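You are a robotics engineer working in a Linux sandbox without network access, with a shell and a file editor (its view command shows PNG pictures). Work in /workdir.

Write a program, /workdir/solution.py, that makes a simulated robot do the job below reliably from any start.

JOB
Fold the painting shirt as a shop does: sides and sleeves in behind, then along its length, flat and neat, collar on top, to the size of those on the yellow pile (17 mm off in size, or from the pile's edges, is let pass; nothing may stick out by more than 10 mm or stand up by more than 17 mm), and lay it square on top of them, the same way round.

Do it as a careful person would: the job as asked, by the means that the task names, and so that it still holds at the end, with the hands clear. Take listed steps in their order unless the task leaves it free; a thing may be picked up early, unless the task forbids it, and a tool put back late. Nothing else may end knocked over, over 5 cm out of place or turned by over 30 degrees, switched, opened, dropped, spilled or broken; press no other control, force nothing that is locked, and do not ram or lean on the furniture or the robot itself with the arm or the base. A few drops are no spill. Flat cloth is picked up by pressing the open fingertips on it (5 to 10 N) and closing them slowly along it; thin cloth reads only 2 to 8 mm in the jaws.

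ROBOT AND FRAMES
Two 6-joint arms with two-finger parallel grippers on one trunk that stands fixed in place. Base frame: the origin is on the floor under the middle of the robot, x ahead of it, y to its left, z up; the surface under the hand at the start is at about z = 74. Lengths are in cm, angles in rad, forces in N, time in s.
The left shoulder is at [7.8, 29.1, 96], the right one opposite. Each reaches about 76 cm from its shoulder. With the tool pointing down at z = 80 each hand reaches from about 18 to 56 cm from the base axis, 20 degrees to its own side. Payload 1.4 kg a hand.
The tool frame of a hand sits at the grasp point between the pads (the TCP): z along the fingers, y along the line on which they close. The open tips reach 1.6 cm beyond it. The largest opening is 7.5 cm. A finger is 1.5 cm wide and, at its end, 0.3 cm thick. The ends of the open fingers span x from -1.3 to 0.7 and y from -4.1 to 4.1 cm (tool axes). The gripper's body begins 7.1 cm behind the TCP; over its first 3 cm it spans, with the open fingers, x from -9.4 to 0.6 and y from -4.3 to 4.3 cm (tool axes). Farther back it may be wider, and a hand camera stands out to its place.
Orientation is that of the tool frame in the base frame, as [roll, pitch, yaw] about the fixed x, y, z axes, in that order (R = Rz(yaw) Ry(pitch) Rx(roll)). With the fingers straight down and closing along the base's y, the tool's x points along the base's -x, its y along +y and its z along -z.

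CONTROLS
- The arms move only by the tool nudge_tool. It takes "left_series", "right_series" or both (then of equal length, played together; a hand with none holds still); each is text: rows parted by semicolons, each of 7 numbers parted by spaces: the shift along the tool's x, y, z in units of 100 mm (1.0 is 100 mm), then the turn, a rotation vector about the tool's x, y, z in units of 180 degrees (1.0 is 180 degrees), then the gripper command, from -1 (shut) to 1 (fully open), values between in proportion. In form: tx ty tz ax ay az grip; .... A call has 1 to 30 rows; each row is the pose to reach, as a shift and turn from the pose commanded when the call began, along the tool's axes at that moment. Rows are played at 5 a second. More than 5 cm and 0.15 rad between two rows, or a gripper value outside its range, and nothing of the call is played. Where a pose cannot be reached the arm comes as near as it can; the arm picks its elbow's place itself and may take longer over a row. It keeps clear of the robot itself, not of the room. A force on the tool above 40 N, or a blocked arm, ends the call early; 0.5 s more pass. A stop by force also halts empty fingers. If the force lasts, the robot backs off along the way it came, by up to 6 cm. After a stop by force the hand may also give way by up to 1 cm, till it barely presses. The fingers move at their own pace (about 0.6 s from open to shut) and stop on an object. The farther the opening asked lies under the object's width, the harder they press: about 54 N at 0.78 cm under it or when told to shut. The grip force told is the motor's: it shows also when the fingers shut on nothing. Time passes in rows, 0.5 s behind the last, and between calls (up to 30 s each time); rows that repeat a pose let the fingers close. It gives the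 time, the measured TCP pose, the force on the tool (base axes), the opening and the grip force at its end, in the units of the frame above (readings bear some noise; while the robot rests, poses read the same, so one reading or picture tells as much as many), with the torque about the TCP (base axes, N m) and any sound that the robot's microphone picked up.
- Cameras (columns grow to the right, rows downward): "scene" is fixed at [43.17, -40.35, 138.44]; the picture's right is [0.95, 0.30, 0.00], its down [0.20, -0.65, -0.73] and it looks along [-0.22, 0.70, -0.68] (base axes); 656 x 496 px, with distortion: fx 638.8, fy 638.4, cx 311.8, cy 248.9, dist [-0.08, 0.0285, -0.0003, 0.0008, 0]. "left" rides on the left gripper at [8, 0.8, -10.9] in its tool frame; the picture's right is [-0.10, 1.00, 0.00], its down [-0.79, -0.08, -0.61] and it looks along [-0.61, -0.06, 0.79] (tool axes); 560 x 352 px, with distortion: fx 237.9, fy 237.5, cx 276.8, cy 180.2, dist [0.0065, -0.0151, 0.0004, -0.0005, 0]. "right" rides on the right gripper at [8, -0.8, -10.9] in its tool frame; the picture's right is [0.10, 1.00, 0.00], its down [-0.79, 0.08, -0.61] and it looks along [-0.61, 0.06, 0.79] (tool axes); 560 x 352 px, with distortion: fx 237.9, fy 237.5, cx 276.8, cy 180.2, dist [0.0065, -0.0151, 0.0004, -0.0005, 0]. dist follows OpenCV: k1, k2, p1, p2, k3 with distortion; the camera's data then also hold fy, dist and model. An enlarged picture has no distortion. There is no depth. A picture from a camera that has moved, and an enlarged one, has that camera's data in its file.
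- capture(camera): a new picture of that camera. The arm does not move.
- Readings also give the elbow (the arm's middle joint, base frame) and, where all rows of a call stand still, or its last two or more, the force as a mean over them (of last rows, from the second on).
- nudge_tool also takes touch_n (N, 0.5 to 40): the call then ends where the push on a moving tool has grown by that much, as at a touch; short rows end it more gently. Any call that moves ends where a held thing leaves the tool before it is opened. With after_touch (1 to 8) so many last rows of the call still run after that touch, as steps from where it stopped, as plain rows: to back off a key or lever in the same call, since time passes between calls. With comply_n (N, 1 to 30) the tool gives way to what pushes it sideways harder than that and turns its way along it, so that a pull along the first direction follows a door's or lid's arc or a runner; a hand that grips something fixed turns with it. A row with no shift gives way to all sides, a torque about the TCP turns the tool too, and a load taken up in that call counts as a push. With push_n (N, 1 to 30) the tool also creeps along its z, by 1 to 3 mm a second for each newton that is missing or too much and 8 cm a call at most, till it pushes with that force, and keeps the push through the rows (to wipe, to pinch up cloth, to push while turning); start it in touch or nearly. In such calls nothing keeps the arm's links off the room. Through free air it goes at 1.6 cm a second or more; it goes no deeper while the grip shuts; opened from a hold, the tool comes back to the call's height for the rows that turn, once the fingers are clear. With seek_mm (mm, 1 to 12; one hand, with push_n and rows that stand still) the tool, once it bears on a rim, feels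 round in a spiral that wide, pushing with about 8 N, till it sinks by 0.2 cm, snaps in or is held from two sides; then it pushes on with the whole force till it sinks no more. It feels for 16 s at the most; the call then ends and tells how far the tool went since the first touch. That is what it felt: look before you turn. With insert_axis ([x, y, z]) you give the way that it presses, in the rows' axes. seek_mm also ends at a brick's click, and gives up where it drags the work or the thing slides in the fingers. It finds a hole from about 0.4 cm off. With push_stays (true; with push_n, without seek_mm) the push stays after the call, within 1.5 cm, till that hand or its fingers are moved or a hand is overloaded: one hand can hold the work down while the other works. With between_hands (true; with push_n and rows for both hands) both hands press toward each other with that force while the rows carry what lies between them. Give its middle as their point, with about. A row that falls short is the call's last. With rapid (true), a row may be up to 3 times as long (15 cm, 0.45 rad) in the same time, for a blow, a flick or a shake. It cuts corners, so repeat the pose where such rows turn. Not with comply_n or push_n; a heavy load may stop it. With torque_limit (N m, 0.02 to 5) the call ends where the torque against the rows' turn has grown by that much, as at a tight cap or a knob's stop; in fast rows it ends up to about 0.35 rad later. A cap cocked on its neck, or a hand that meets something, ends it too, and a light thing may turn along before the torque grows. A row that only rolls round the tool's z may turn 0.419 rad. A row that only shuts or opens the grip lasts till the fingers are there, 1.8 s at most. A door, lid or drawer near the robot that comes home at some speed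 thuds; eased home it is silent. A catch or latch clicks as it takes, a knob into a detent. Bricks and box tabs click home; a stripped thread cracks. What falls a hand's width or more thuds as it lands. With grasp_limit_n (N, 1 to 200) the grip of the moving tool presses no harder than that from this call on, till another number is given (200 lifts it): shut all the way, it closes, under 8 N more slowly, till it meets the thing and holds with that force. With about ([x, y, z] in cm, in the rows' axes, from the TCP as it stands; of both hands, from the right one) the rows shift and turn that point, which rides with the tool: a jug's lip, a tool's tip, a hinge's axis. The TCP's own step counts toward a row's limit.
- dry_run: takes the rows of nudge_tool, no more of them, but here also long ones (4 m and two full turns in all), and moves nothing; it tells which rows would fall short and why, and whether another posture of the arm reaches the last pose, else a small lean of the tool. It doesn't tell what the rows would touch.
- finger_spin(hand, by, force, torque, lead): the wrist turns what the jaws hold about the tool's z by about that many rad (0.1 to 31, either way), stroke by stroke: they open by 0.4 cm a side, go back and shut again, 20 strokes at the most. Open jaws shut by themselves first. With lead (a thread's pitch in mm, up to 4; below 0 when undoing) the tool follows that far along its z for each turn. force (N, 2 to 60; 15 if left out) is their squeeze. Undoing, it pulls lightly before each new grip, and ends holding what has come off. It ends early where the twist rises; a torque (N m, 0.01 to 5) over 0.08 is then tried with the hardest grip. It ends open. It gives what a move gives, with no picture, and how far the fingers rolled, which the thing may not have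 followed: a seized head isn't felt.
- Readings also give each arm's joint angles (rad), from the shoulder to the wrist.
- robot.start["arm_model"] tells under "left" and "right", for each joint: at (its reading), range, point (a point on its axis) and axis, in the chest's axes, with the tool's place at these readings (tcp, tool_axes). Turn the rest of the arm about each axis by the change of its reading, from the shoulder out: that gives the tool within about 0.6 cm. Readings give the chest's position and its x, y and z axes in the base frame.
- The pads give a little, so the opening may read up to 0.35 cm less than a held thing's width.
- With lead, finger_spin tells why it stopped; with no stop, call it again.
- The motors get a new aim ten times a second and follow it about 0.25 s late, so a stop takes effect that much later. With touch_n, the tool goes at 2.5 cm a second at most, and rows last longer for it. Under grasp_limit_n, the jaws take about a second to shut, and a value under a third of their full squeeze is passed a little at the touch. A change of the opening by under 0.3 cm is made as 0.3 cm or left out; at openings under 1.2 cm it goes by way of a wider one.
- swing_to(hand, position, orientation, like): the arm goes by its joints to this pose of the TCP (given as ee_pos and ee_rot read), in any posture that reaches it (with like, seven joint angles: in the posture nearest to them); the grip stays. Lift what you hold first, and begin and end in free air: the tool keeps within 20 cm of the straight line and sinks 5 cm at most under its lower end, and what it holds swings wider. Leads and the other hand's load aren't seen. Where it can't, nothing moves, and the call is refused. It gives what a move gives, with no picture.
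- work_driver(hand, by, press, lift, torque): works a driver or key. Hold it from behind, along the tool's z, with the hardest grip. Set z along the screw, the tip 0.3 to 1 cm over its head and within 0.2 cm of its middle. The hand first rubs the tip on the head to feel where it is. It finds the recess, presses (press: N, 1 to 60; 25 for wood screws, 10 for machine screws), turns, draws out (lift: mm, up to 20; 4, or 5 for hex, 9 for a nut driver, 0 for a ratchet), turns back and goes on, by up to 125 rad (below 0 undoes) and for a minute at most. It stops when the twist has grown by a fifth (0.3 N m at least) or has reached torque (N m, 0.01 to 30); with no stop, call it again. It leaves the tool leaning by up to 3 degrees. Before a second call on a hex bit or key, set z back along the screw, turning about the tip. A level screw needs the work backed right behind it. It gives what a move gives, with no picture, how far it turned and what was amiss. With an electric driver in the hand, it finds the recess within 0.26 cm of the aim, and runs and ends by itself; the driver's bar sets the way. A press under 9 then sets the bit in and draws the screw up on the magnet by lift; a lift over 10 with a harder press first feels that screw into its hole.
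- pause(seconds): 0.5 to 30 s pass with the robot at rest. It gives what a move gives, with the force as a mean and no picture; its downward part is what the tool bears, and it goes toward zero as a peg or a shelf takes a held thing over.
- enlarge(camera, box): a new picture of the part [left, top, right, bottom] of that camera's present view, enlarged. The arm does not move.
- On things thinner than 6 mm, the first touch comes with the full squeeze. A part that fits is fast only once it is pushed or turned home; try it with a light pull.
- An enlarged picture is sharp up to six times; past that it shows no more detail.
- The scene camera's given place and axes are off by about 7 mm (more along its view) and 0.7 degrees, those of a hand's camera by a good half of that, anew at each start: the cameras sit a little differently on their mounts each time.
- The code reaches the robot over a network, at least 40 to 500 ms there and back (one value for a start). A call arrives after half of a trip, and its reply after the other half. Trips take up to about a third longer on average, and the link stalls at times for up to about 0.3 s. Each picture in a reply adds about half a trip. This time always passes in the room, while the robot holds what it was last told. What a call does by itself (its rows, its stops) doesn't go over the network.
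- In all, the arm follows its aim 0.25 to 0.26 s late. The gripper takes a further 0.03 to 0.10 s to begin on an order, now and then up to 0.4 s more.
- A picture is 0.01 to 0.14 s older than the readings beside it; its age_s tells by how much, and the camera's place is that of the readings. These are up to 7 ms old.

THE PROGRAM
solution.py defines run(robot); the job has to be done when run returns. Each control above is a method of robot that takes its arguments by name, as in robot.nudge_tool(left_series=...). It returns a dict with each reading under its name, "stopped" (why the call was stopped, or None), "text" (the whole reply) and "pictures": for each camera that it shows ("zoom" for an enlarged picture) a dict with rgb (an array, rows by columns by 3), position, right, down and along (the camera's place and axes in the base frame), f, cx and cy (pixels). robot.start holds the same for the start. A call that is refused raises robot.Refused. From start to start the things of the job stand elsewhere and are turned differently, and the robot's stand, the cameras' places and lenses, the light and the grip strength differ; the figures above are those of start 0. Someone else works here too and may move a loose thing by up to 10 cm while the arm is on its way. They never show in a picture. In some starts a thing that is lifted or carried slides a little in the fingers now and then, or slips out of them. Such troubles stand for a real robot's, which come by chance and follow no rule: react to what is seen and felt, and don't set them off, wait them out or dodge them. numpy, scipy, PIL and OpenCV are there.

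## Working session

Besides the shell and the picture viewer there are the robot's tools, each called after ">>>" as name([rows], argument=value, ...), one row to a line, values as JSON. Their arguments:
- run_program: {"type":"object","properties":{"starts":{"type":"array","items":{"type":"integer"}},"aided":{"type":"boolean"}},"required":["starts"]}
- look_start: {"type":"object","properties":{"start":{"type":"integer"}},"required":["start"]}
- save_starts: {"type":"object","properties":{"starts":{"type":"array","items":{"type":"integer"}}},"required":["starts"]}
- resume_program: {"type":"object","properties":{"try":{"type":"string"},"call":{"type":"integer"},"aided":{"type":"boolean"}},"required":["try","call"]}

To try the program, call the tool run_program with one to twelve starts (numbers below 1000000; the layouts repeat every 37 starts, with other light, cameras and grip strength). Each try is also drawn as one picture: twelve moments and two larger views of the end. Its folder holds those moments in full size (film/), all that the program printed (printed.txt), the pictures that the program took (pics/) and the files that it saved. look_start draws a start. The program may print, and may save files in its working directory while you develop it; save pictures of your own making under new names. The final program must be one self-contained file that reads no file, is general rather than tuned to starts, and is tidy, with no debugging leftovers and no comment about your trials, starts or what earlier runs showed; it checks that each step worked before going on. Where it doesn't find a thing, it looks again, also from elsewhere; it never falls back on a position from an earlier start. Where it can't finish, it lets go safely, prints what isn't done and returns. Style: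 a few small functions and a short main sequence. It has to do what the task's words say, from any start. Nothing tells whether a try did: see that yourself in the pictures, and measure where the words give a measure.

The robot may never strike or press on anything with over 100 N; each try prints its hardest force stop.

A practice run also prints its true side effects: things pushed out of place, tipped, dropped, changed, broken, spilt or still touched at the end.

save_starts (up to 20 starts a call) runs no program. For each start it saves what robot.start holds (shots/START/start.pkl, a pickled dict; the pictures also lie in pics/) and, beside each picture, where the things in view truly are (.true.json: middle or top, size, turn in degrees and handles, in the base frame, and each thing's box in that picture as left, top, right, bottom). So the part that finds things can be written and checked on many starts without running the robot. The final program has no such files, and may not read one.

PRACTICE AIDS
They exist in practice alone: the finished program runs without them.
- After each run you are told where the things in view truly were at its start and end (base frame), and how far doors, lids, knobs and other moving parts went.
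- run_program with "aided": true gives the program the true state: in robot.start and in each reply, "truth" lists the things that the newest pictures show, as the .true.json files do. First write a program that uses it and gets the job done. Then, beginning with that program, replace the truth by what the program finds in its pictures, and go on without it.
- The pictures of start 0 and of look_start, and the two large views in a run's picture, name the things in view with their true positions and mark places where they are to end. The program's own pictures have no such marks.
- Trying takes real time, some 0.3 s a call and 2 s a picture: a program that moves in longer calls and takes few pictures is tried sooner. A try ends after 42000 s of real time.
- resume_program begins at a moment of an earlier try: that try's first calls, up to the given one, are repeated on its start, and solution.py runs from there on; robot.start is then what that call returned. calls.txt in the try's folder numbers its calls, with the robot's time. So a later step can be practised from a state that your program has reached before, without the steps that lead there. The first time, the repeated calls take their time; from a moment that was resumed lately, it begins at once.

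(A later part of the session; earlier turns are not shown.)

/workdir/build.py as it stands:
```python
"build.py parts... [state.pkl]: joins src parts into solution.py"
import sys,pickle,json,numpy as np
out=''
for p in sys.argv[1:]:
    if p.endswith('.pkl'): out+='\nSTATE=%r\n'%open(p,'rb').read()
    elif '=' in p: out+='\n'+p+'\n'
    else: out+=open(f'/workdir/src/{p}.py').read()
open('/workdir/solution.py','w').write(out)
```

```bash
cd /workdir; ls; ls src 2>/dev/null; wc -l src/*.py; cat final.py dbuild.sh ed.py
```

```text
D.pkl
all.sh
build.py
common.py
cor.py
crop.py
dbuild.sh
dif.py
dp.py
dsol.py
ed.py
fa.py
fin.py
final.py
ft.py
g1.py
g2.py
kin.py
lean.py
lean.txt
lv.py
m1.txt
m2.txt
mkstate32.py
mkviews.py
mock.py
mont.py
off.py
old
pics
pl.py
raw.py
reg.py
reg.txt
reg2.py
runs
seq.py
shots
side.py
sk2.py
skew.npy
skew.py
solution.py
src
st36.pkl
start0
summ.py
sz.py
t1.py
t10.py
t11.py
t12.py
t13.py
t14.py
t15.py
t2.py
t4.py
t5.py
t6.py
t7.py
t8.py
t9.py
tops.sh
un.py
vis.py
core.py
dbg.py
e1.py
job.py
main.py
plan.py
r1.py
see.py
  411 src/core.py
   51 src/dbg.py
   13 src/e1.py
  267 src/job.py
   36 src/main.py
  255 src/plan.py
   10 src/r1.py
  191 src/see.py
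 1234 total
"joins the src parts without their debug lines into solution.py"
text=''.join(open(f'/workdir/src/{p}.py').read() for p in 'core plan see job main'.split())
open('/workdir/solution.py','w').write(''.join(l for l in text.splitlines(True) if '#DEBUG' not in l))
python build.py core plan see job main dbg e1 && cp solution.py dsol.py
def sub(p,a,b):
    p='/workdir/src/%s.py'%p; t=open(p).read(); assert t.count(a)==1,(p,a,t.count(a)); open(p,'w').write(t.replace(a,b))
def cut(p,a,z,b):
    p='/workdir/src/%s.py'%p; t=open(p).read(); i=t.index(a); j=t.index(z,i) if z else len(t); open(p,'w').write(t[:i]+b+t[j:])
```

```bash
cd /workdir; cat src/core.py
```

```text
"""Fold the painting shirt as a shop does and lay it on the yellow pile.

The shirt stays face up. Each side is lifted by its crease, so that it hangs down and ends behind.
The narrow shirt is then lifted by its middle and laid, doubled, on the pile. If both hands do not
reach the pile, it is slid nearer for this and back afterwards. Lengths are in cm.
"""
import re
from contextlib import contextmanager
from copy import copy
from itertools import product

import cv2
import numpy as np
from scipy import ndimage as ndi
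from scipy.optimize import least_squares
from scipy.spatial.transform import Rotation

TABLE = 74.0
CLOTH = 74.25
UP = np.array([0.0, 0.0, 1.0])
TIP = np.array([0.2, 0.0, 1.6])     # between the fingertips, in tool axes
OPEN = 7.5
EMPTY = 0.1     # shut jaws that read less than this hold nothing
JOINTS = [0, 1, 3, 4, 5, 6]
STIFFNESS = np.array([260, 260, 200, 45, 28, 28]) * 100.0     # N cm per rad
DEGREE = np.radians(1)
# An arm's errors: joint offsets, its mount, its camera's mount, and each joint's share of its lag.
USUAL_ERRORS = np.r_[np.zeros(10), -0.6 * DEGREE, np.zeros(7), [0.3] * 6]
ERROR_SPREAD = np.r_[DEGREE * np.array([0.5, 0.7, 0.6, 2.5, 1.5, 2]), 0.7, 0.4, 0.4,
                     DEGREE * np.array([0.4, 0.6, 0.1]), [0.3] * 3, [0.3 * DEGREE] * 3, [0.2] * 6]
PARKED = np.array([-0.3, -0.1, 1.9, 1.1, 1.57, 0.0])
# Half outline of the spread shirt: (from the hem, from the centre line).
HALF = np.array([(0, 16.65), (26.4, 16.65), (24.8, 20.7), (33.9, 26.1), (41, 14.5),
                 (44.2, 6.4), (45.2, 5.4), (44, 3.5), (43.5, 0)])
OUTLINE = np.r_[HALF, (HALF[:-1] * [1, -1])[::-1]]
EYES = np.array([32.7, 0.0])
# Outline of a folded shirt of the pile, from its middle, and the heights at which such outlines lie.
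HALF_FOLDED = np.array([(-11, 2), (-10.6, 7.6), (-9.8, 8.4), (-3, 8.9), (8.1, 9.05), (9.2, 7.9),
                        (9.8, 6), (11, 4.9), (10, 3), (9.7, 0)])
FOLDED = np.r_[HALF_FOLDED, (HALF_FOLDED[:-1] * [1, -1])[::-1]]
PILE_HALF = np.array([11.4, 9.4])
FOLDED_EYES = np.array([-0.45, 0.25])
# Where the hands' cameras look at the spread shirt from: (back, outward, up, wrist roll).
OUTLOOKS = ((15, 14, 40, -1.4), (6, 8, 36, -1.7), (20, 6, 30, -0.4), (22, -4, 34, 0.7), (14, -18, 30, -0.6),
            (10, 0, 26, 0.9), (2, 4, 34, 1.7), (18, 14, 44, 1.4), (10, 18, 27, 1.7))
LAYERS = (75.2, 77.3, 79.6)
PILE_SEARCH = np.array([(38, -40, TABLE), (52, -25, TABLE), (40, 35, TABLE)])
# The side creases, from the centre line at the hem and at the shoulder; the cross crease, from the hem.
FIRST_CREASE, SECOND_CREASE, CROSS_CREASE = (8.3, 8.4), (7.5, 8.0), 22.0
# Where the folded shirt is pressed flat, from its middle.
PAT_SPOTS = ((5, 4.8), (5, -4.8), (0, -4.8), (0, 4.8), (-5, 4.8), (-5, -4.8), (-9.7, -4.8), (-9.7, 4.8),
             (-7.5, 5.3), (-2.5, 5.5), (2.5, 5.5), (7, 5.5), (6, 0), (1, 0), (7, -5.5), (2.5, -5.5), (-2.5, -5.5), (-7.5, -5.3))
TOLERANCE = 1.7


class Failed(Exception):
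    """A step could not be done."""


# ---------------------------------------------------------------- geometry

def turn(vector):
    return cv2.Rodrigues(np.asarray(vector, float))[0]


def turn_vector(matrix):
    return Rotation.from_matrix(matrix).as_rotvec()


def unit(vector):
    return vector / np.linalg.norm(vector, axis=-1, keepdims=True)


def heading(angle):
    return np.array([np.cos(angle), np.sin(angle), 0.0])


class Frame:
    """A place on the table: u points toward the collar, v to the left of it."""

    def __init__(self, x, y, angle):
        self.origin = np.array([x, y, TABLE])
        self.angle = angle
        self.u, self.v = heading(angle), heading(angle + np.pi / 2)

    def at(self, a, b, height=0.0):
        return self.origin + a * self.u + b * self.v + height * UP

    def local(self, points):
        return (points - self.origin) @ np.array([self.u, self.v]).T

    def moved(self, a, b, angle=0.0):
        return Frame(*self.at(a, b)[:2], self.angle + angle)

    def way_to(self, other):
        return np.r_[self.local(other.origin), other.angle - self.angle]

    def values(self):
        return [*self.origin[:2], self.angle]


def outside(points, polygon):
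    """Signed distance of each point from a clockwise polygon; outside is positive."""
    sides = np.roll(polygon, -1, 0) - polygon
    rel = points[:, None] - polygon
    share = np.clip((rel * sides).sum(2) / (sides * sides).sum(1), 0, 1)
    gap = rel - share[..., None] * sides
    length = np.linalg.norm(gap, axis=2)
    i, k = np.arange(len(points)), length.argmin(1)
    return length[i, k] * np.sign(gap[i, k, 1] * sides[k, 0] - gap[i, k, 0] * sides[k, 1])


def minimise(miss, seed, low, high):
    """Least squares within bounds; miss takes a stack of trial values."""
    def slope(x):
        values = miss(x + 1e-6 * np.eye(len(x) + 1, len(x)))
        return (values[:-1] - values[-1]).T / 1e-6
    return least_squares(lambda x: miss(x[None])[0], np.clip(seed, low + 1e-3, high - 1e-3), slope,
                         (low, high), max_nfev=40, ftol=1e-3, xtol=1e-5).x


# -------------------------------------------------------------------- arms

class Arm:
    """Kinematics of one arm, with the errors of its joints, its mount and its camera's mount."""

    def __init__(self, name, start):
        model = start["arm_model"][name]
        self.name, self.side = name, 1 if name == "left" else -1
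        chest = np.array(start["chest position"])
        self.zero = np.array(model["at"])[JOINTS]
        self.low, self.high = np.array(model["range"])[JOINTS].T
        self.points = np.array(model["point"])[JOINTS] + chest
        self.axes = np.array([unit(a) for a in np.array(model["axis"])[JOINTS]])
        self.tool = Rotation.from_matrix(np.array(model["tool_axes"]).T).as_matrix()
        self.tip = np.array(model["tcp"]) + chest + self.tool @ TIP
        self.errors = USUAL_ERRORS
        self.read(start)
        self.aim, self.opening = self.joints, OPEN
        tip, axes = self.forward(self.joints)
        eye, view = given_pose(start["pictures"][name])
        self.eye, self.view = axes.T @ (eye - tip), axes.T @ view

    def read(self, reply):
        self.joints = np.array(reply[self.name + "_joint angles"])[JOINTS]
        self.force = np.array(reply[self.name + "_ft_force"])
        self.width = reply[self.name + "_grip_width"]

    def chain(self, joints, errors):
        """Fingertips, tool axes and a point on each joint, for one posture or a stack of them."""
        angles = (joints + errors[:6] - self.zero)[..., None, None]
        cross = np.cross(np.eye(3), self.axes[:, None])
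        spins = np.eye(3) + np.sin(angles) * cross + (1 - np.cos(angles)) * (cross @ cross)
        rot, points = turn(errors[9:12]), [self.points[0] + errors[6:9] + 0 * angles[..., 0, 0, :]]
        for i, link in enumerate(np.diff(np.r_[self.points, [self.tip]], axis=0)):
            rot = rot @ spins[..., i, :, :]
            points.append(points[-1] + rot @ link)
        return points[-1], rot @ self.tool, np.stack(points, axis=-2)

    def forward(self, joints):
        """The fingertips and the tool's axes, as the robot reads them."""
        return self.chain(joints, 0 * self.errors)[:2]

    def true(self, joints):
        """The fingertips and the tool's axes, as they truly are."""
        return self.chain(joints, self.errors)[:2]

    def pose(self):
        return self.true(self.joints + self.errors[18:] * (self.aim - self.joints))

    def rows_between(self, first, second):
        (p, a), (q, b) = self.forward(first), self.forward(second)
        return 1 + int(max(np.linalg.norm(q - p) / 4.5, np.linalg.norm(turn_vector(a.T @ b)) / 0.14))

    def camera(self, joints, errors):
        tip, axes = self.chain(joints, errors)[:2]
        return tip + axes @ (self.eye + errors[12:15]), axes @ turn(errors[15:18]) @ self.view

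    def solve(self, tip, axes, seed):
        """The joint readings that truly give this pose, as nearly as the arm can."""
        def miss(joints):
            at, rot = self.true(joints)
            return np.c_[at - tip, 6 * (rot - axes).reshape(-1, 9)]
        return minimise(miss, seed, self.low + 0.005, self.high - 0.005)

    def shifted(self, joints, shift):
        tip, axes = self.true(joints)
        return self.solve(tip + shift, axes, joints)

    def pressing(self, joints, force):
        """The aim that makes the soft joints press straight down with this force."""
        levers = (self.forward(joints + 1e-6 * np.eye(6))[0] - self.forward(joints)[0])[:, 2] / 1e-6
        return np.clip(joints - force * levers / STIFFNESS, self.low + 0.005, self.high - 0.005)

    def solve_view(self, eye, target, roll):
        """Joint readings that put the camera near eye, with target above the fingers."""
        def miss(joints):
            at, view = self.camera(joints, self.errors)
            sight = view @ unit(np.array([0, -0.36, 1.0]))
            return np.c_[at - eye, 100 * (sight - unit(target - at)), 4 * (joints[:, 5] - roll)]
        return minimise(miss, [0.3, 0.3, 1.4, 1.2, 1.5, roll], self.low + 0.06, self.high - 0.06)

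    def solve_top_view(self, target, bearing, height):
        """Joint readings that put the camera over target, the fingers pointing along bearing."""
        def miss(joints):
            at, view = self.camera(joints, self.errors)
            sight = view @ unit(np.array([0, -0.28, 1.0]))
            return np.c_[(at - target - height * UP) * [0.5, 0.5, 1], 100 * (sight - unit(target - at)),
                         40 * view[..., 0] @ heading(bearing), 60 * np.maximum(0.5 - joints[:, 2], 0)]
        away = target - self.points[0]
        seed = [-self.side * np.arctan2(away[1], away[0]), 0.3, 1.2, 0.6, 1.57, 0]
        return minimise(miss, seed, self.low + 0.06, self.high - 0.06)


def hand_axes(yaw, lean=0.0, tilt=0.0):
    """Fingers down, the camera looking along yaw; leant that way, then tilted to its left."""
    return turn(UP * yaw) @ turn([tilt, 0, 0]) @ turn([0, -lean, 0]) @ np.diag([-1.0, 1.0, -1.0])


class Rig:
    """Both arms, moved by the true poses of their fingertips."""

    def __init__(self, robot):
        self.robot = robot
        self.left, self.right = self.arms = [Arm(name, robot.start) for name in ("left", "right")]
        self.pile = self.scene = None

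    def take(self, reply, moved):
        """Note the readings; gives why the move ended early, if it did."""
        for arm in self.arms:
            arm.read(reply)
        self.t = reply["t"]  #DEBUG
        why = reply["stopped"] or ("out of reach" if "out of reach" in reply["text"] else None)
        if why:
            print("STOP", why[:90], [(a.width, a.force.tolist()) for a in moved])  #DEBUG
            for arm in moved:
                arm.aim = arm.joints
        return why

    def swing(self, arm, joints):
        tip, axes = arm.forward(joints)
        reply = self.robot.swing_to(
            hand=arm.name, position=(tip - axes @ TIP).tolist(),
            orientation=Rotation.from_matrix(axes).as_euler("xyz").tolist(),
            like=np.insert(joints, 2, 0.0).tolist())
        arm.aim = joints
        if self.take(reply, [arm]):
            raise Failed("the %s arm was stopped on its way" % arm.name)

    def series(self, arm, rows):
        tip0, axes0 = arm.forward(arm.aim)
        text = []
        for *joints, opening in rows:
            tip, axes = arm.forward(joints)
            shift = axes0.T @ (tip - axes @ TIP - tip0) + TIP
            row = [*shift / 10, *turn_vector(axes0.T @ axes) / np.pi, 2 * opening / OPEN - 1]
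            text.append(" ".join("%.5f" % value for value in row))
        return "; ".join(text)

    def play(self, rows, false_alarms=4):
        """Play {arm: [(joints, opening), ...]}, adding rows where a step is too long."""
        full = {arm: [np.r_[arm.aim, arm.opening]] for arm in rows}
        for step in zip(*rows.values()):
            count = max(arm.rows_between(full[arm][-1][:6], row[0]) for arm, row in zip(rows, step))
            for arm, row in zip(rows, step):
                full[arm].extend(np.linspace(full[arm][-1], np.r_[row], count + 1)[1:])
        for first in range(1, len(full[arm]), 30):
            part = {arm: full[arm][first:first + 30] for arm in rows}
            reply = self.robot.nudge_tool(**{arm.name + "_series": self.series(arm, part[arm]) for arm in rows})
            for arm in rows:
                arm.aim, arm.opening = part[arm][-1][:6], part[arm][-1][6]
            why = self.take(reply, rows)
            if why and false_alarms and "left the tool" in why and min(arm.width for arm in rows) > EMPTY:
                done = first + int(re.search(r"row (\d+)|$", why)[1] or len(part[arm])) - 1
                return self.play({arm: [(row[:6], row[6]) for row in full[arm][done:]] for arm in rows}, false_alarms - 1)
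            if why:
                raise Failed("a move ended early: " + why)


# ------------------------------------------------------------------ vision

def given_pose(picture):
    axes = np.array([picture["right"], picture["down"], picture["along"]]).T
    return np.array(picture["position"], float), Rotation.from_matrix(axes).as_matrix()


def rays(picture, pixels):
    if not len(pixels):
        return np.zeros((0, 3))
    lens = np.array([[picture["f"], 0, picture["cx"]],
                     [0, picture.get("fy", picture["f"]), picture["cy"]], [0, 0, 1]])
    flat = cv2.undistortPoints(np.asarray(pixels, float).reshape(-1, 1, 2), lens,
                               np.array(picture.get("dist", np.zeros(5)), float))[:, 0]
    return np.c_[flat, np.ones(len(flat))]


def on_plane(sights, camera, height):
    eye, view = camera
    world = sights @ view.T
    return eye + world * ((height - eye[2]) / np.minimum(world[:, 2], -1e-3))[:, None]


def channels(picture):
    return cv2.split(cv2.GaussianBlur(picture["rgb"].astype(np.float32), (0, 0), 0.8))


def colours(picture):
    """Masks of the yellow cloth and of the table, and how yellow each pixel is."""
    red, green, blue = channels(picture)
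    warmth = (red - blue) / (red + blue + 10)
    cloth = ndi.binary_dilation((warmth > 0.2) & (green > 1.3 * blue), iterations=2) & (warmth > 0.1)
    table = (red < 0.85 * green) & (red < 0.85 * blue) & (green > 35)
    return ndi.binary_opening(cloth, iterations=2), table, red - blue


def edge_sights(picture):
    """Lines of sight to where yellow cloth borders on the table."""
    cloth, table, yellow = colours(picture)
    row, col = np.nonzero(cloth & ~ndi.binary_erosion(cloth, border_value=1))
    slope = np.gradient(cv2.GaussianBlur(cloth.astype(np.float32), (0, 0), 2))
    out = -np.array([slope[0][row, col], slope[1][row, col]])
    out /= np.linalg.norm(out, axis=0) + 1e-9
    at = np.array([row, col], float)
    keep = np.all([ndi.map_coordinates(table, at + d * out, order=0) for d in (4, 6)], axis=0)
    at, out = at[:, keep], out[:, keep]
    across = at[..., None] + out[..., None] * np.arange(-3, 3.1, 0.5)
    level = ndi.map_coordinates(yellow, across, order=1, mode="nearest")
    level = np.clip((level - level[:, -1:]) / (level[:, :1] - level[:, -1:] + 1e-6), 0, 1)
    return rays(picture, (at + (level.sum(1) / 2 - 3.25) * out)[::-1].T)


def eye_sights(picture):
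    """Lines of sight to what is white within yellow cloth: the eyes of the printed owl."""
    red, green, blue = cv2.split(picture["rgb"].astype(np.float32))
    inside = ndi.binary_erosion(ndi.binary_fill_holes(colours(picture)[0]), iterations=4)
    around = cv2.medianBlur(picture["rgb"], 41)
    row, col = np.nonzero(inside & (blue > 0.62 * red) & (green > around[..., 1]) & (blue > 1.6 * around[..., 2]))
    return rays(picture, np.c_[col, row])


def fingertip_sights(pictures):
    """Lines of sight to the two open fingertips: what stays dark in all of a hand's pictures."""
    light = cv2.GaussianBlur(np.mean([p["rgb"][..., 1] for p in pictures], axis=0), (0, 0), 0.7)
    cx, cy, f = (pictures[0][key] for key in ("cx", "cy", "f"))
    tips = []
    for side in (-1, 1):
        left, top = int(cx + side * 0.27 * f) - 35, int(cy - 0.13 * f) - 35
        window = light[top:top + 80, left:left + 70]
        labels = ndi.label(window < (np.median(window[:10]) + np.percentile(window, 5)) / 2)[0]
        row, col = np.nonzero(labels == np.bincount(labels[-1])[1:].argmax() + 1)
        tips.append((left + col[row <= row.min() + 2].mean(), top + row.min() - 0.5))
    return rays(pictures[0], tips)


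class View:
    """A picture from a hand's camera, with the arm's posture."""

    def __init__(self, rig, arm):
        self.picture = rig.robot.capture(camera=arm.name)["pictures"][arm.name]
        self.arm, self.joints, self.lag = arm, arm.joints, arm.aim - arm.joints
        self.edges, self.eyes = edge_sights(self.picture), eye_sights(self.picture)

    def camera(self, errors=None):
        errors = self.arm.errors if errors is None else errors
        return self.arm.camera(self.joints + errors[18:] * self.lag, errors)


def scene(rig):
    return rig.robot.capture(camera="scene")["pictures"]["scene"]


def disturbed(rig):
    """Whether the fixed camera shows bare table where cloth lay at the last look."""
    picture = scene(rig)
    red, green, _ = channels(picture)
    table, tint = colours(picture)[1], (green - red) / (green + red + 1)
    table &= tint > 0.7 * np.median(tint[table])     # the dark hands take on a little of the table's tint
    bared = ndi.binary_erosion(colours(rig.scene)[0] & table, iterations=2).sum()
    print('changed', bared)  #DEBUG
    return bared > 300


def thin(items, count):
    return items[::max(1, len(items) // count)]


def edge_points(views, height):
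    return np.concatenate([on_plane(view.edges[::2], view.camera(), height) for view in views])


def eye_points(views, height, near, within=5):
    """The points of the owl's eyes, if they show near this place."""
    points = np.concatenate([on_plane(view.eyes, view.camera(), height) for view in views])
    points = points[np.linalg.norm((points - near)[:, :2], axis=1) < within]
    return points if len(points) > 30 else None


def robust_fit(terms, guess, spread, scales):
    """Gauss-Newton over terms (indices, function), held to guess by spread; outliers fade out."""
    x = np.array(guess, float)
    for scale in scales:
        normal, pull = np.eye(len(x)), (guess - x) / spread
        for index, function in terms:
            miss = function(x[index])
            slope = np.array([function(x[index] + nudge) - miss
                              for nudge in np.diag(spread[index] * 1e-5)]) / 1e-5
            weighted = slope / (1 + (miss / scale) ** 2) / scale ** 2
            normal[np.ix_(index, index)] += weighted @ slope.T
            pull[index] -= weighted @ miss
        x += spread * np.linalg.solve(normal, pull)
    return x
```

```bash
cd /workdir; cat src/plan.py src/see.py
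```

```text
# ---------------------------------------------------------------- planning

# Balls that cover the hand (place in tool axes, radius) and the arm (link, along, above, radius).
HAND = np.array([(9, 0, -13.8, 1.9), (4, 0, -13.5, 1), (-1.5, 5, -8.8, 1.5), (-1.5, -5, -8.8, 1.5),
                 (-8.4, 3.5, -8.4, 2.1), (-8.4, -3.5, -8.4, 2.1), (-4.5, 0, -11, 3.5), (-4.6, 0, -18, 3.7)])
LINKS = np.array([(1, 11, 0, 3.7), (1, 16, 0, 3.7), (1, 21.5, 0.8, 5.2), (2, 1.5, 3.5, 7.5), (2, 11, 3, 3.8),
                  (2, 16, 2.5, 3.8), (2, 22, 0.8, 4.7), (3, 0.7, -0.3, 5.1), (3, 7.4, 3.1, 3.7), (3, 9.9, 2.3, 3.8)])
RADII = np.r_[HAND[:, 3], LINKS[:, 3]]


def balls(arm, joints, true=False):
    tip, axes, points = arm.chain(np.atleast_2d(joints), true * arm.errors)
    link = LINKS[:, 0].astype(int)
    along = unit(np.diff(points, axis=1))
    above = np.cross(along, unit(np.cross(UP, along[:, :1])))
    return np.concatenate([tip[:, None] + HAND[:, :3] @ axes.swapaxes(1, 2),
                           points[:, link] + along[:, link] * LINKS[:, 1:2] + above[:, link] * LINKS[:, 2:3]], 1)


def box_gaps(centres, low, high):
    return np.linalg.norm(centres - np.clip(centres, low, high), axis=-1) - RADII


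def arm_gaps(first, second):
    return (np.linalg.norm(first[:, :, None] - second[:, None], axis=3) - RADII).min(2) - RADII


def intrusion(rig, postures):
    """How much too near each ball is to the table, the wall, the pile, the trunk or the other arm."""
    read = [balls(arm, joints) for arm, joints in postures.items()]
    gaps = []
    for (arm, joints), centres in zip(postures.items(), read):
        true = balls(arm, joints, True)
        gaps += [true[..., 2] - RADII - TABLE - 1.2, 48 - true[..., 1] - RADII]
        if rig.pile:
            on_pile = np.concatenate([rig.pile.local(true), true[..., 2:]], axis=2)
            gaps += [box_gaps(on_pile, [-12, -10, 0], [12, 10, 78.2]) - 1.2]
        gaps += [box_gaps(points, [-20, -49, 0], [15, 49, 85.3]) - 2.3 - M[0] for points in (true, centres)]
        gaps += [box_gaps(centres, [6, y, 0], [6, y, 97])[:, :count] - radius - M[1]
                 for y, count, radius in ((30 * arm.side, len(HAND), 7), (-30 * arm.side, None, 9.5))]
    if len(read) == 2:
        apart = arm_gaps(*read)
        gaps += [apart - 2.2 - M[2], 0.025 * (apart.min(1, keepdims=True) - 8)]
    return np.maximum(-np.concatenate(gaps, axis=1), 0)


def reach(rig, goals, seeds, level=False):
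    """Joints that bring each hand's fingertips to its goal (tip, axes), leaning as they must."""
    def miss(stack):
        postures = dict(zip(goals, np.split(stack, len(goals), axis=1)))
        terms = [8 * intrusion(rig, postures)]
        for arm, joints in postures.items():
            (tip, axes), (at, rot) = goals[arm], arm.true(joints)
            terms += [4 * (at - tip), (rot - axes)[..., 1] * ([6, 6, 80] if level else 3),
                      1.5 * (rot - axes)[..., 2], 60 * np.maximum(0.5 - joints[:, 2:3], 0)]
        return np.concatenate(terms + [0.15 * (stack - seed)], axis=1)
    seed = np.concatenate([seeds[arm] for arm in goals])
    low, high = np.concatenate([(arm.low + 0.04, arm.high - 0.04) for arm in goals], axis=1)
    best = minimise(miss, seed, low, high)
    return dict(zip(goals, np.split(best, len(goals)))), np.linalg.norm(miss(best[None])[0, :-len(seed)])


def first_guess(arm, tip, yaw):
    away = tip - arm.points[0]
    bearing = np.arctan2(away[1], away[0])
    roll = (yaw - bearing + np.pi) % (2 * np.pi) - np.pi
    return np.array([-arm.side * bearing, 0.8, 1.5, 0.7, 1.57, arm.side * roll])


def between(keys, counts):
    """The first key, then the rows from each key to the next, counts of them each time."""
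    return np.concatenate([keys[:1]] + [np.linspace(a, b, n + 1)[1:] for a, b, n in zip(keys, keys[1:], counts)])


def line(middle, yaw, tilt=0.0, taut=0.0, leans=(0.0, 0.0)):
    """A row of a plan: a line that the hands hold, pulled taut at each end, with their extra leans."""
    return np.array([*middle, yaw, tilt, taut, *leans])


def line_goals(grips, row, aside=0.0):
    """Poses of the hands that hold the line at {arm: (offset from its middle, lean, roll)}."""
    middle, (yaw, tilt, taut), extra = row[:3], row[3:6], dict(left=row[6], right=row[7])
    return {arm: (middle + (offset + np.sign(offset) * taut) * heading(yaw) + [0, aside * arm.side, 0],
                  hand_axes(yaw, lean + extra[arm.name], tilt) @ turn(UP * roll))
            for arm, (offset, lean, roll) in grips.items()}


def first_postures(rig, grips, row):
    """Postures for the first row, found by bringing the hands in from their own sides."""
    postures = {arm: first_guess(arm, tip, row[3] + grips[arm][2]) for arm, (tip, _) in line_goals(grips, row, 16).items()}
    for aside in (16, 8, 3, 0):
        postures, miss = reach(rig, line_goals(grips, row, aside), postures, level=aside < 5)
    return postures, miss


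def trace(rig, grips, rows, first, level):
    """Postures and misses along the rows; a row that came out badly is solved again from the next one."""
    steps = [first]
    for row in rows[1:]:
        steps.append(reach(rig, line_goals(grips, row), steps[-1][0], level))
    for i in range(len(rows) - 2, 0, -1):
        if steps[i][1] > steps[i + 1][1] + 0.5:
            again = reach(rig, line_goals(grips, rows[i]), steps[i + 1][0], level)
            steps[i] = min(steps[i], again, key=lambda step: step[1])
    return [postures for postures, _ in steps], np.array([miss for _, miss in steps])


def either_way(grips):
    """These grips {arm: (offset, lean)} with each hand either way round."""
    return [{arm: (*grips[arm], roll) for arm, roll in zip(grips, rolls)} for rolls in product((0, np.pi), repeat=len(grips))]


def holds(rig, row, choices):
    """(grips, postures, miss) for each choice of grips, the easiest first."""
    return sorted(((grips, *first_postures(rig, grips, row)) for grips in choices), key=lambda hold: hold[2])


def plan(rig, rows, choices, level=False):
    """The best path of postures along rows, among the choices of hold."""
    starts = holds(rig, rows[0], choices)
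    paths = [trace(rig, grips, rows, first, level) for grips, *first in starts if first[1] < starts[0][2] + 1]
    path, misses = min(paths, key=lambda found: found[1][0] + found[1].max() + found[1].mean())
    print('plan', len(paths), misses[0].round(1), misses.max().round(1), misses.argmax(), misses[-1].round(1), 'gap', len(path[0]) > 1 and np.min([arm_gaps(*[balls(a, q) for a, q in p.items()]).min() for p in path]).round(1))  #DEBUG
    if misses.max() > 8:
        raise Failed("the hands do not reach")
    return path


def shifted(postures, shift):
    return {arm: arm.shifted(joints, shift) for arm, joints in postures.items()}


def follow(rig, path, opening=0.0):
    """Move along path; where one arm comes after the other, in steps too short to catch it up."""
    steps = [{arm: arm.aim for arm in path[0]}]
    for postures in path:
        last, count = steps[-1], 1
        if len(postures) == 2:
            ends = [balls(arm, [last[arm], postures[arm]]) for arm in postures]
            gaps = arm_gaps(ends[0][[0, 1, 0, 1]], ends[1][[0, 1, 1, 0]]).min(1)
            count = int(np.clip(1 + 3.5 * (gaps[:2].min() - gaps.min()) / max(gaps[:2].min() - 1, 1), 1, 5))
        steps += [{arm: last[arm] + (postures[arm] - last[arm]) * (i + 1) / count for arm in last} for i in range(count)]
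    rig.play({arm: [(postures[arm], opening) for postures in steps[1:]] for arm in path[0]})


def travel(rig, arm, joints):
    """Swing to a posture, unless the way there comes too near something."""
    near = intrusion(rig, {arm: np.linspace(arm.aim, joints, 14)}).max(1)
    if near.max() > near[0] + 0.6:
        print('travel via', arm.name, arm.aim.round(2), joints.round(2))  #DEBUG
        return False
    try:
        rig.swing(arm, joints)
    except rig.robot.Refused:
        print('refused', arm.name, joints.round(2))  #DEBUG
        return False
    return True


def park(rig):
    for arm in rig.arms + rig.arms[:1]:
        if abs(arm.aim - PARKED).max() > 0.05:
            travel(rig, arm, PARKED)


def set_opening(rig, arms, opening):
    if any(arm.opening != opening for arm in arms):
        follow(rig, [{arm: arm.aim for arm in arms}], opening)


def approach(rig, poses, seeds, opening):
    """Bring the hands above these poses, each from its own side, the nearer one first."""
    set_opening(rig, poses, opening)
    for aside in (5, 10, 16):
        goals = {arm: (tip + [0, aside * arm.side, 9], axes) for arm, (tip, axes) in poses.items()}
        above = reach(rig, goals, seeds)[0]
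        if all(travel(rig, arm, above[arm]) for arm in sorted(poses, key=lambda arm: poses[arm][0][0])):
            return
    raise Failed("the hands found no way to the shirt")


def press(rig, touch, force, free, opening):
    """Press the open fingertips down from the postures in which they touch, until they bear this force."""
    push, rows = dict.fromkeys(touch, force), [touch]
    for _ in range(4):
        follow(rig, rows + [{arm: arm.pressing(touch[arm], push[arm]) for arm in touch}], opening)
        print('press', *['%s %.2f %.1f %.1f' % (a.name, push[a], a.pose()[0][2] - TABLE, a.force[2] - free[a]) for a in touch])  #DEBUG
        short = {arm: force - (arm.force[2] - free[arm]) for arm in touch}
        if max(short.values()) < 2.5:
            break
        push, rows = {arm: push[arm] + max(short[arm], 0) for arm in touch}, []


def pinch(rig, postures, opening, force, thickness):
    """Press the open fingertips on the cloth and close them along it, until they hold this much."""
    poses = {arm: arm.true(joints) for arm, joints in postures.items()}
    approach(rig, poses, postures, opening)
    follow(rig, [shifted(postures, height * UP) for height in (4, 2.5)], opening)
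    if disturbed(rig):
        raise Failed("something was moved")
    free = {arm: arm.force[2] for arm in postures}
    touch = {arm: arm.shifted(postures[arm], (poses[arm][0] - arm.pose()[0]) * [0.7, 0.7, 0] + 0.35 * UP)
             for arm in postures}
    widths = np.r_[np.arange(opening, 0, -0.7)[1:], 0]
    for harder in (0, 2, 4):
        press(rig, touch, force + harder, free, opening)
        try:
            rig.play({arm: [(arm.shifted(arm.aim, UP * 0.03 * (i % 2)), width) for i, width in enumerate(widths, 1)]
                      for arm in touch})
        except Failed:
            continue
        print('shut', rig.t, *['%s %.2f %s' % (a.name, a.width, (a.pose()[0] - poses[a][0]).round(1)) for a in postures])  #DEBUG
        touch = {arm: joints for arm, joints in touch.items() if arm.width < thickness}
        if not touch:
            break
    check_hold(rig)


def check_hold(rig):
    if min(arm.width for arm in rig.arms) < EMPTY:
        raise Failed("a hand holds no cloth")


def withdraw(rig):
    """Open the hands where they are, lift them clear and park them."""
    arms = [arm for arm in rig.arms if abs(arm.aim - PARKED).max() > 0.05]
    for lift in (0, 5, 7) if arms else ():
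        aims = {arm: arm.aim for arm in arms}
        goals = {arm: (arm.true(arm.aim)[0] + lift * UP, arm.true(arm.aim)[1]) for arm in arms}
        try:
            follow(rig, [reach(rig, goals, aims)[0] if lift else aims], max(3, *(arm.opening for arm in arms)))
        except (Failed, rig.robot.Refused):
            continue
    park(rig)


def release(rig, path, opening):
    try:
        follow(rig, path, opening)
    except Failed:
        withdraw(rig)


def attempt(rig, step, *arguments):
    """Do a step and park the hands; if it fails, let go first. Tells whether it went through."""
    try:
        step(rig, *arguments)
    except (Failed, rig.robot.Refused) as error:
        print("Drawing back:", error)
        withdraw(rig)
        return False
    park(rig)
    return True


# ----------------------------------------------------------------- finding

def look(rig, arm, postures):
    views = [View(rig, arm) for joints in postures if travel(rig, arm, joints)]
    park(rig)
    return views


def look_down(rig, arms, target, bearings):
    set_opening(rig, arms, OPEN)
    views = [view for arm in arms
             for view in look(rig, arm, [arm.solve_top_view(target, bearing, 50) for bearing in bearings])]
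    if not views:
        raise Failed("no camera could be brought over the table")
    keep(rig, views, target)  #DEBUG
    rig.scene = scene(rig)
    return views


def rough_place(points, outline):
    """The frame in which this outline meets the most edge points."""
    size = 200
    cells = np.round(points[:, :2] + [40, 100]).astype(int)
    cells = cells[((cells >= 0) & (cells < size)).all(1)]
    empty = np.ones((size, size), bool)
    empty[cells[:, 0], cells[:, 1]] = False
    near = np.exp(-(ndi.distance_transform_edt(empty) / 2.0) ** 2).astype(np.float32)
    best = []
    for angle in np.arange(-180, 180, 4) * DEGREE:
        corners = outline @ turn(UP * angle)[:2, :2].T + 50
        stencil = cv2.polylines(np.zeros((101, 101), np.float32),
                                [np.int32(corners[:, ::-1].round())], True, 1.0)
        score = cv2.filter2D(near, -1, stencil / stencil.sum(), borderType=cv2.BORDER_CONSTANT)
        x, y = np.unravel_index(score.argmax(), score.shape)
        best.append((score.max(), x - 40.0, y - 100.0, angle))
    return Frame(*max(best)[1:])


def outline_miss(sights, camera, frame):
    """How far each line of sight misses the spread shirt's outline, in hand-camera pixels."""
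    points = on_plane(sights, camera, CLOTH)
    return outside(frame.local(points), OUTLINE) * 240 / np.linalg.norm(points - camera[0], axis=1)


def calibrate(rig, views, shirt):
    """Fit the spread shirt's place and the errors of both arms; also gives the median miss."""
    def view_term(view):
        sights = thin(view.edges[abs(outline_miss(view.edges, view.camera(), shirt)) < 40], 60)
        return lambda x: outline_miss(sights, view.camera(x[3:27] + np.r_[x[27:], np.zeros(18)]), Frame(*x[:3]))

    def tip_term(arm):
        sights = fingertip_sights([view.picture for view in views if view.arm is arm])

        def miss(x):
            seen = (np.array([[0.3, -3.9, 0], [0.3, 3.9, 0]]) - arm.eye - x[:3]) @ turn(x[3:]) @ arm.view
            return 240 * (seen[:, :2] / seen[:, 2:] - sights[:, :2]).ravel()
        return miss

    own = {arm: 3 + 24 * i + np.arange(24) for i, arm in enumerate(rig.arms)}
    terms = [(np.r_[0:3, own[view.arm], 51 + 6 * i:57 + 6 * i], view_term(view)) for i, view in enumerate(views)]
    terms += [(own[arm][12:18], tip_term(arm)) for arm in rig.arms]
    play = np.tile(DEGREE * np.array([0.17, 0.12, 0.17, 0.27, 0.18, 0.25]), len(views))
    x = robust_fit(terms, np.r_[shirt.values(), USUAL_ERRORS, USUAL_ERRORS, 0 * play],
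                   np.r_[50, 50, 1, ERROR_SPREAD, ERROR_SPREAD, play], (20, 10, 5, 3, 2, 1.5, 1.5))
    for arm in rig.arms:
        arm.errors = x[own[arm]]
        print(arm.name, ((arm.errors - USUAL_ERRORS) / ERROR_SPREAD).round(1).tolist())  #DEBUG
    print("miss", np.round([np.median(abs(f(x[i]))) for i, f in terms], 1).tolist(), np.std(x[51:] / play).round(2))  #DEBUG
    return Frame(*x[:3]), np.median(abs(np.concatenate([term(x[index]) for index, term in terms])))


def find_shirt(rig):
    """Look at the spread shirt from many postures, which also tells the errors of both arms."""
    points = [on_plane(edge_sights(p), given_pose(p), CLOTH) for p in rig.robot.start["pictures"].values()]
    shirt = rough_place(np.concatenate(points), OUTLINE)
    park(rig)
    for _ in range(3):
        middle, views = shirt.at(23, 0), []
        for arm in rig.arms:
            views += look(rig, arm, [arm.solve_view(middle + [-back, out * arm.side, up], middle, roll)
                                     for back, out, up, roll in OUTLOOKS])
        if min(sum(view.arm is arm and len(view.edges) > 100 for view in views) for arm in rig.arms) >= 5:
            shirt, miss = calibrate(rig, views, shirt)
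            if miss < 1.5:
                return shirt
        views = look_down(rig, rig.arms, np.array([42.0, 0.0, TABLE]), (0.0, np.pi / 2))
        shirt = rough_place(edge_points(views, CLOTH), OUTLINE)
    raise Failed("the spread shirt was not found")


def fit_pile(views, top, layers):
    """The place of the pile's top shirt, near top, and how far the outline misses."""
    heights = LAYERS[:layers]
    eyes = eye_points(views, heights[-1] + 0.5, top.origin)
    close = outside(top.local(edge_points(views, heights[-1])), FOLDED) < 4
    if eyes is None or close.sum() < 100:
        return top, np.inf
    points = [edge_points(views, height)[close] for height in heights]

    def places(x):
        return [Frame(*x[:3]).moved(*offset) for offset in x[3:].reshape(-1, 3)] + [Frame(*x[:3])]

    def edge_miss(x):
        return np.min([outside(place.local(p), FOLDED) for place, p in zip(places(x), points)], axis=0)

    def eye_miss(x):
        return np.tile(Frame(*x).local(eyes.mean(0)) - FOLDED_EYES, 30)

    x = robust_fit([(np.arange(3 * layers), edge_miss), (np.arange(3), eye_miss)],
                   np.r_[top.values(), [0, 0, 0] * (layers - 1)],
                   np.r_[5, 5, 0.3, [0.25, 0.25, 0.015] * (layers - 1)], (3, 2, 1, 1, 0.5, 0.5))
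    return Frame(*x[:3]), np.minimum(abs(edge_miss(x)), 1.5).mean()


def nearer_arm(rig, point):
    return rig.left if point[1] > 0 else rig.right


def find_pile(rig, shirt):
    """Look for the pile where it is expected, then round the table. With no shirt, that lies on it."""
    layers = 2 if shirt else 3
    for spot in ([rig.pile.origin] if rig.pile else []) + list(PILE_SEARCH):
        for _ in range(3):
            views = look_down(rig, [nearer_arm(rig, spot)], spot + 4 * UP, (0.7, -0.7))
            points = edge_points(views, LAYERS[layers - 1])
            if shirt:
                points = points[outside(shirt.place.local(edge_points(views, CLOTH)), shirt.outline()) > 2]
            x, y, angle = rough_place(points, FOLDED).values()
            angles = angle % (np.pi / 2) + np.arange(-2, 2) * np.pi / 2
            if rig.pile:
                angles = [max(angles, key=lambda angle: np.cos(angle - rig.pile.angle))]
            pile, miss = min((fit_pile(views, Frame(x, y, angle), layers) for angle in angles), key=lambda fit: fit[1])
            report_pile(rig, pile, miss)  #DEBUG
            if miss > 0.9:
                break
            spot, last = pile.origin, spot
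            if np.linalg.norm(spot - last) < 4:
                rig.pile = pile
                return
    raise Failed("the pile was not found")


class Shirt:
    """Where the shirt lies (origin in the middle of the hem), and how far in its sides are folded."""

    def __init__(self, place, folds):
        self.place, self.folds = place, folds

    def outline(self):
        def half(fold):
            if fold is None:
                return HALF
            return np.r_[[(0, fold[0]), (44.2 - 0.395 * (fold[1] - 6.4), fold[1])], HALF[5:]]
        return np.r_[half(self.folds.get(1)), (half(self.folds.get(-1))[:-1] * [1, -1])[::-1]]


def fit_shirt(views, points, guess):
    """The shirt, folded like guess, that best meets these edge points, and how far it misses."""
    def shirt(x):
        return Shirt(Frame(*x[:3]), dict(zip(guess.folds, x[3:].reshape(-1, 2))))

    def edge_miss(x):
        return outside(shirt(x).place.local(points), shirt(x).outline())

    def eye_miss(x):
        return np.tile(Frame(*x).local(eyes.mean(0)) - EYES, 100)

    x = np.r_[guess.place.values(), np.ravel(list(guess.folds.values()))]
    points = points[edge_miss(x) < 6]
    eyes = eye_points(views, CLOTH + 0.4 * len(guess.folds), guess.place.at(*EYES))
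    if eyes is None or len(points) < 100:
        return guess, np.inf
    x = robust_fit([(np.arange(len(x)), edge_miss), (np.arange(3), eye_miss)], x,
                   np.r_[5, 5, 0.2, [2] * (len(x) - 3)], (4, 3, 2, 1, 1, 0.5, 0.5))
    print('folds', x[:2].round(1), np.degrees(x[2]).round(1), list(guess.folds), x[3:].round(1), 'eyes', Frame(*x[:3]).local(eyes.mean(0)).round(1), np.percentile(edge_miss(x), [2, 25, 75, 98]).round(1))  #DEBUG
    return shirt(x), np.minimum(abs(edge_miss(x)), 3).mean()


def measure_shirt(rig, expected):
    """Look at the shirt from above; if it is not where it was expected, look again where it is."""
    for _ in range(3):
        views = look_down(rig, rig.arms, expected.place.at(22, 0), (expected.place.angle + np.pi / 2,))
        points = edge_points(views, CLOTH + 0.2 * len(expected.folds))
        points = points[outside(rig.pile.local(edge_points(views, LAYERS[0])), FOLDED) > 4]
        shirt, miss = fit_shirt(views, points, expected)
        if miss < 0.9:
            return shirt
        expected = Shirt(rough_place(points, expected.outline()), expected.folds)
    raise Failed("the shirt does not lie flat")
```

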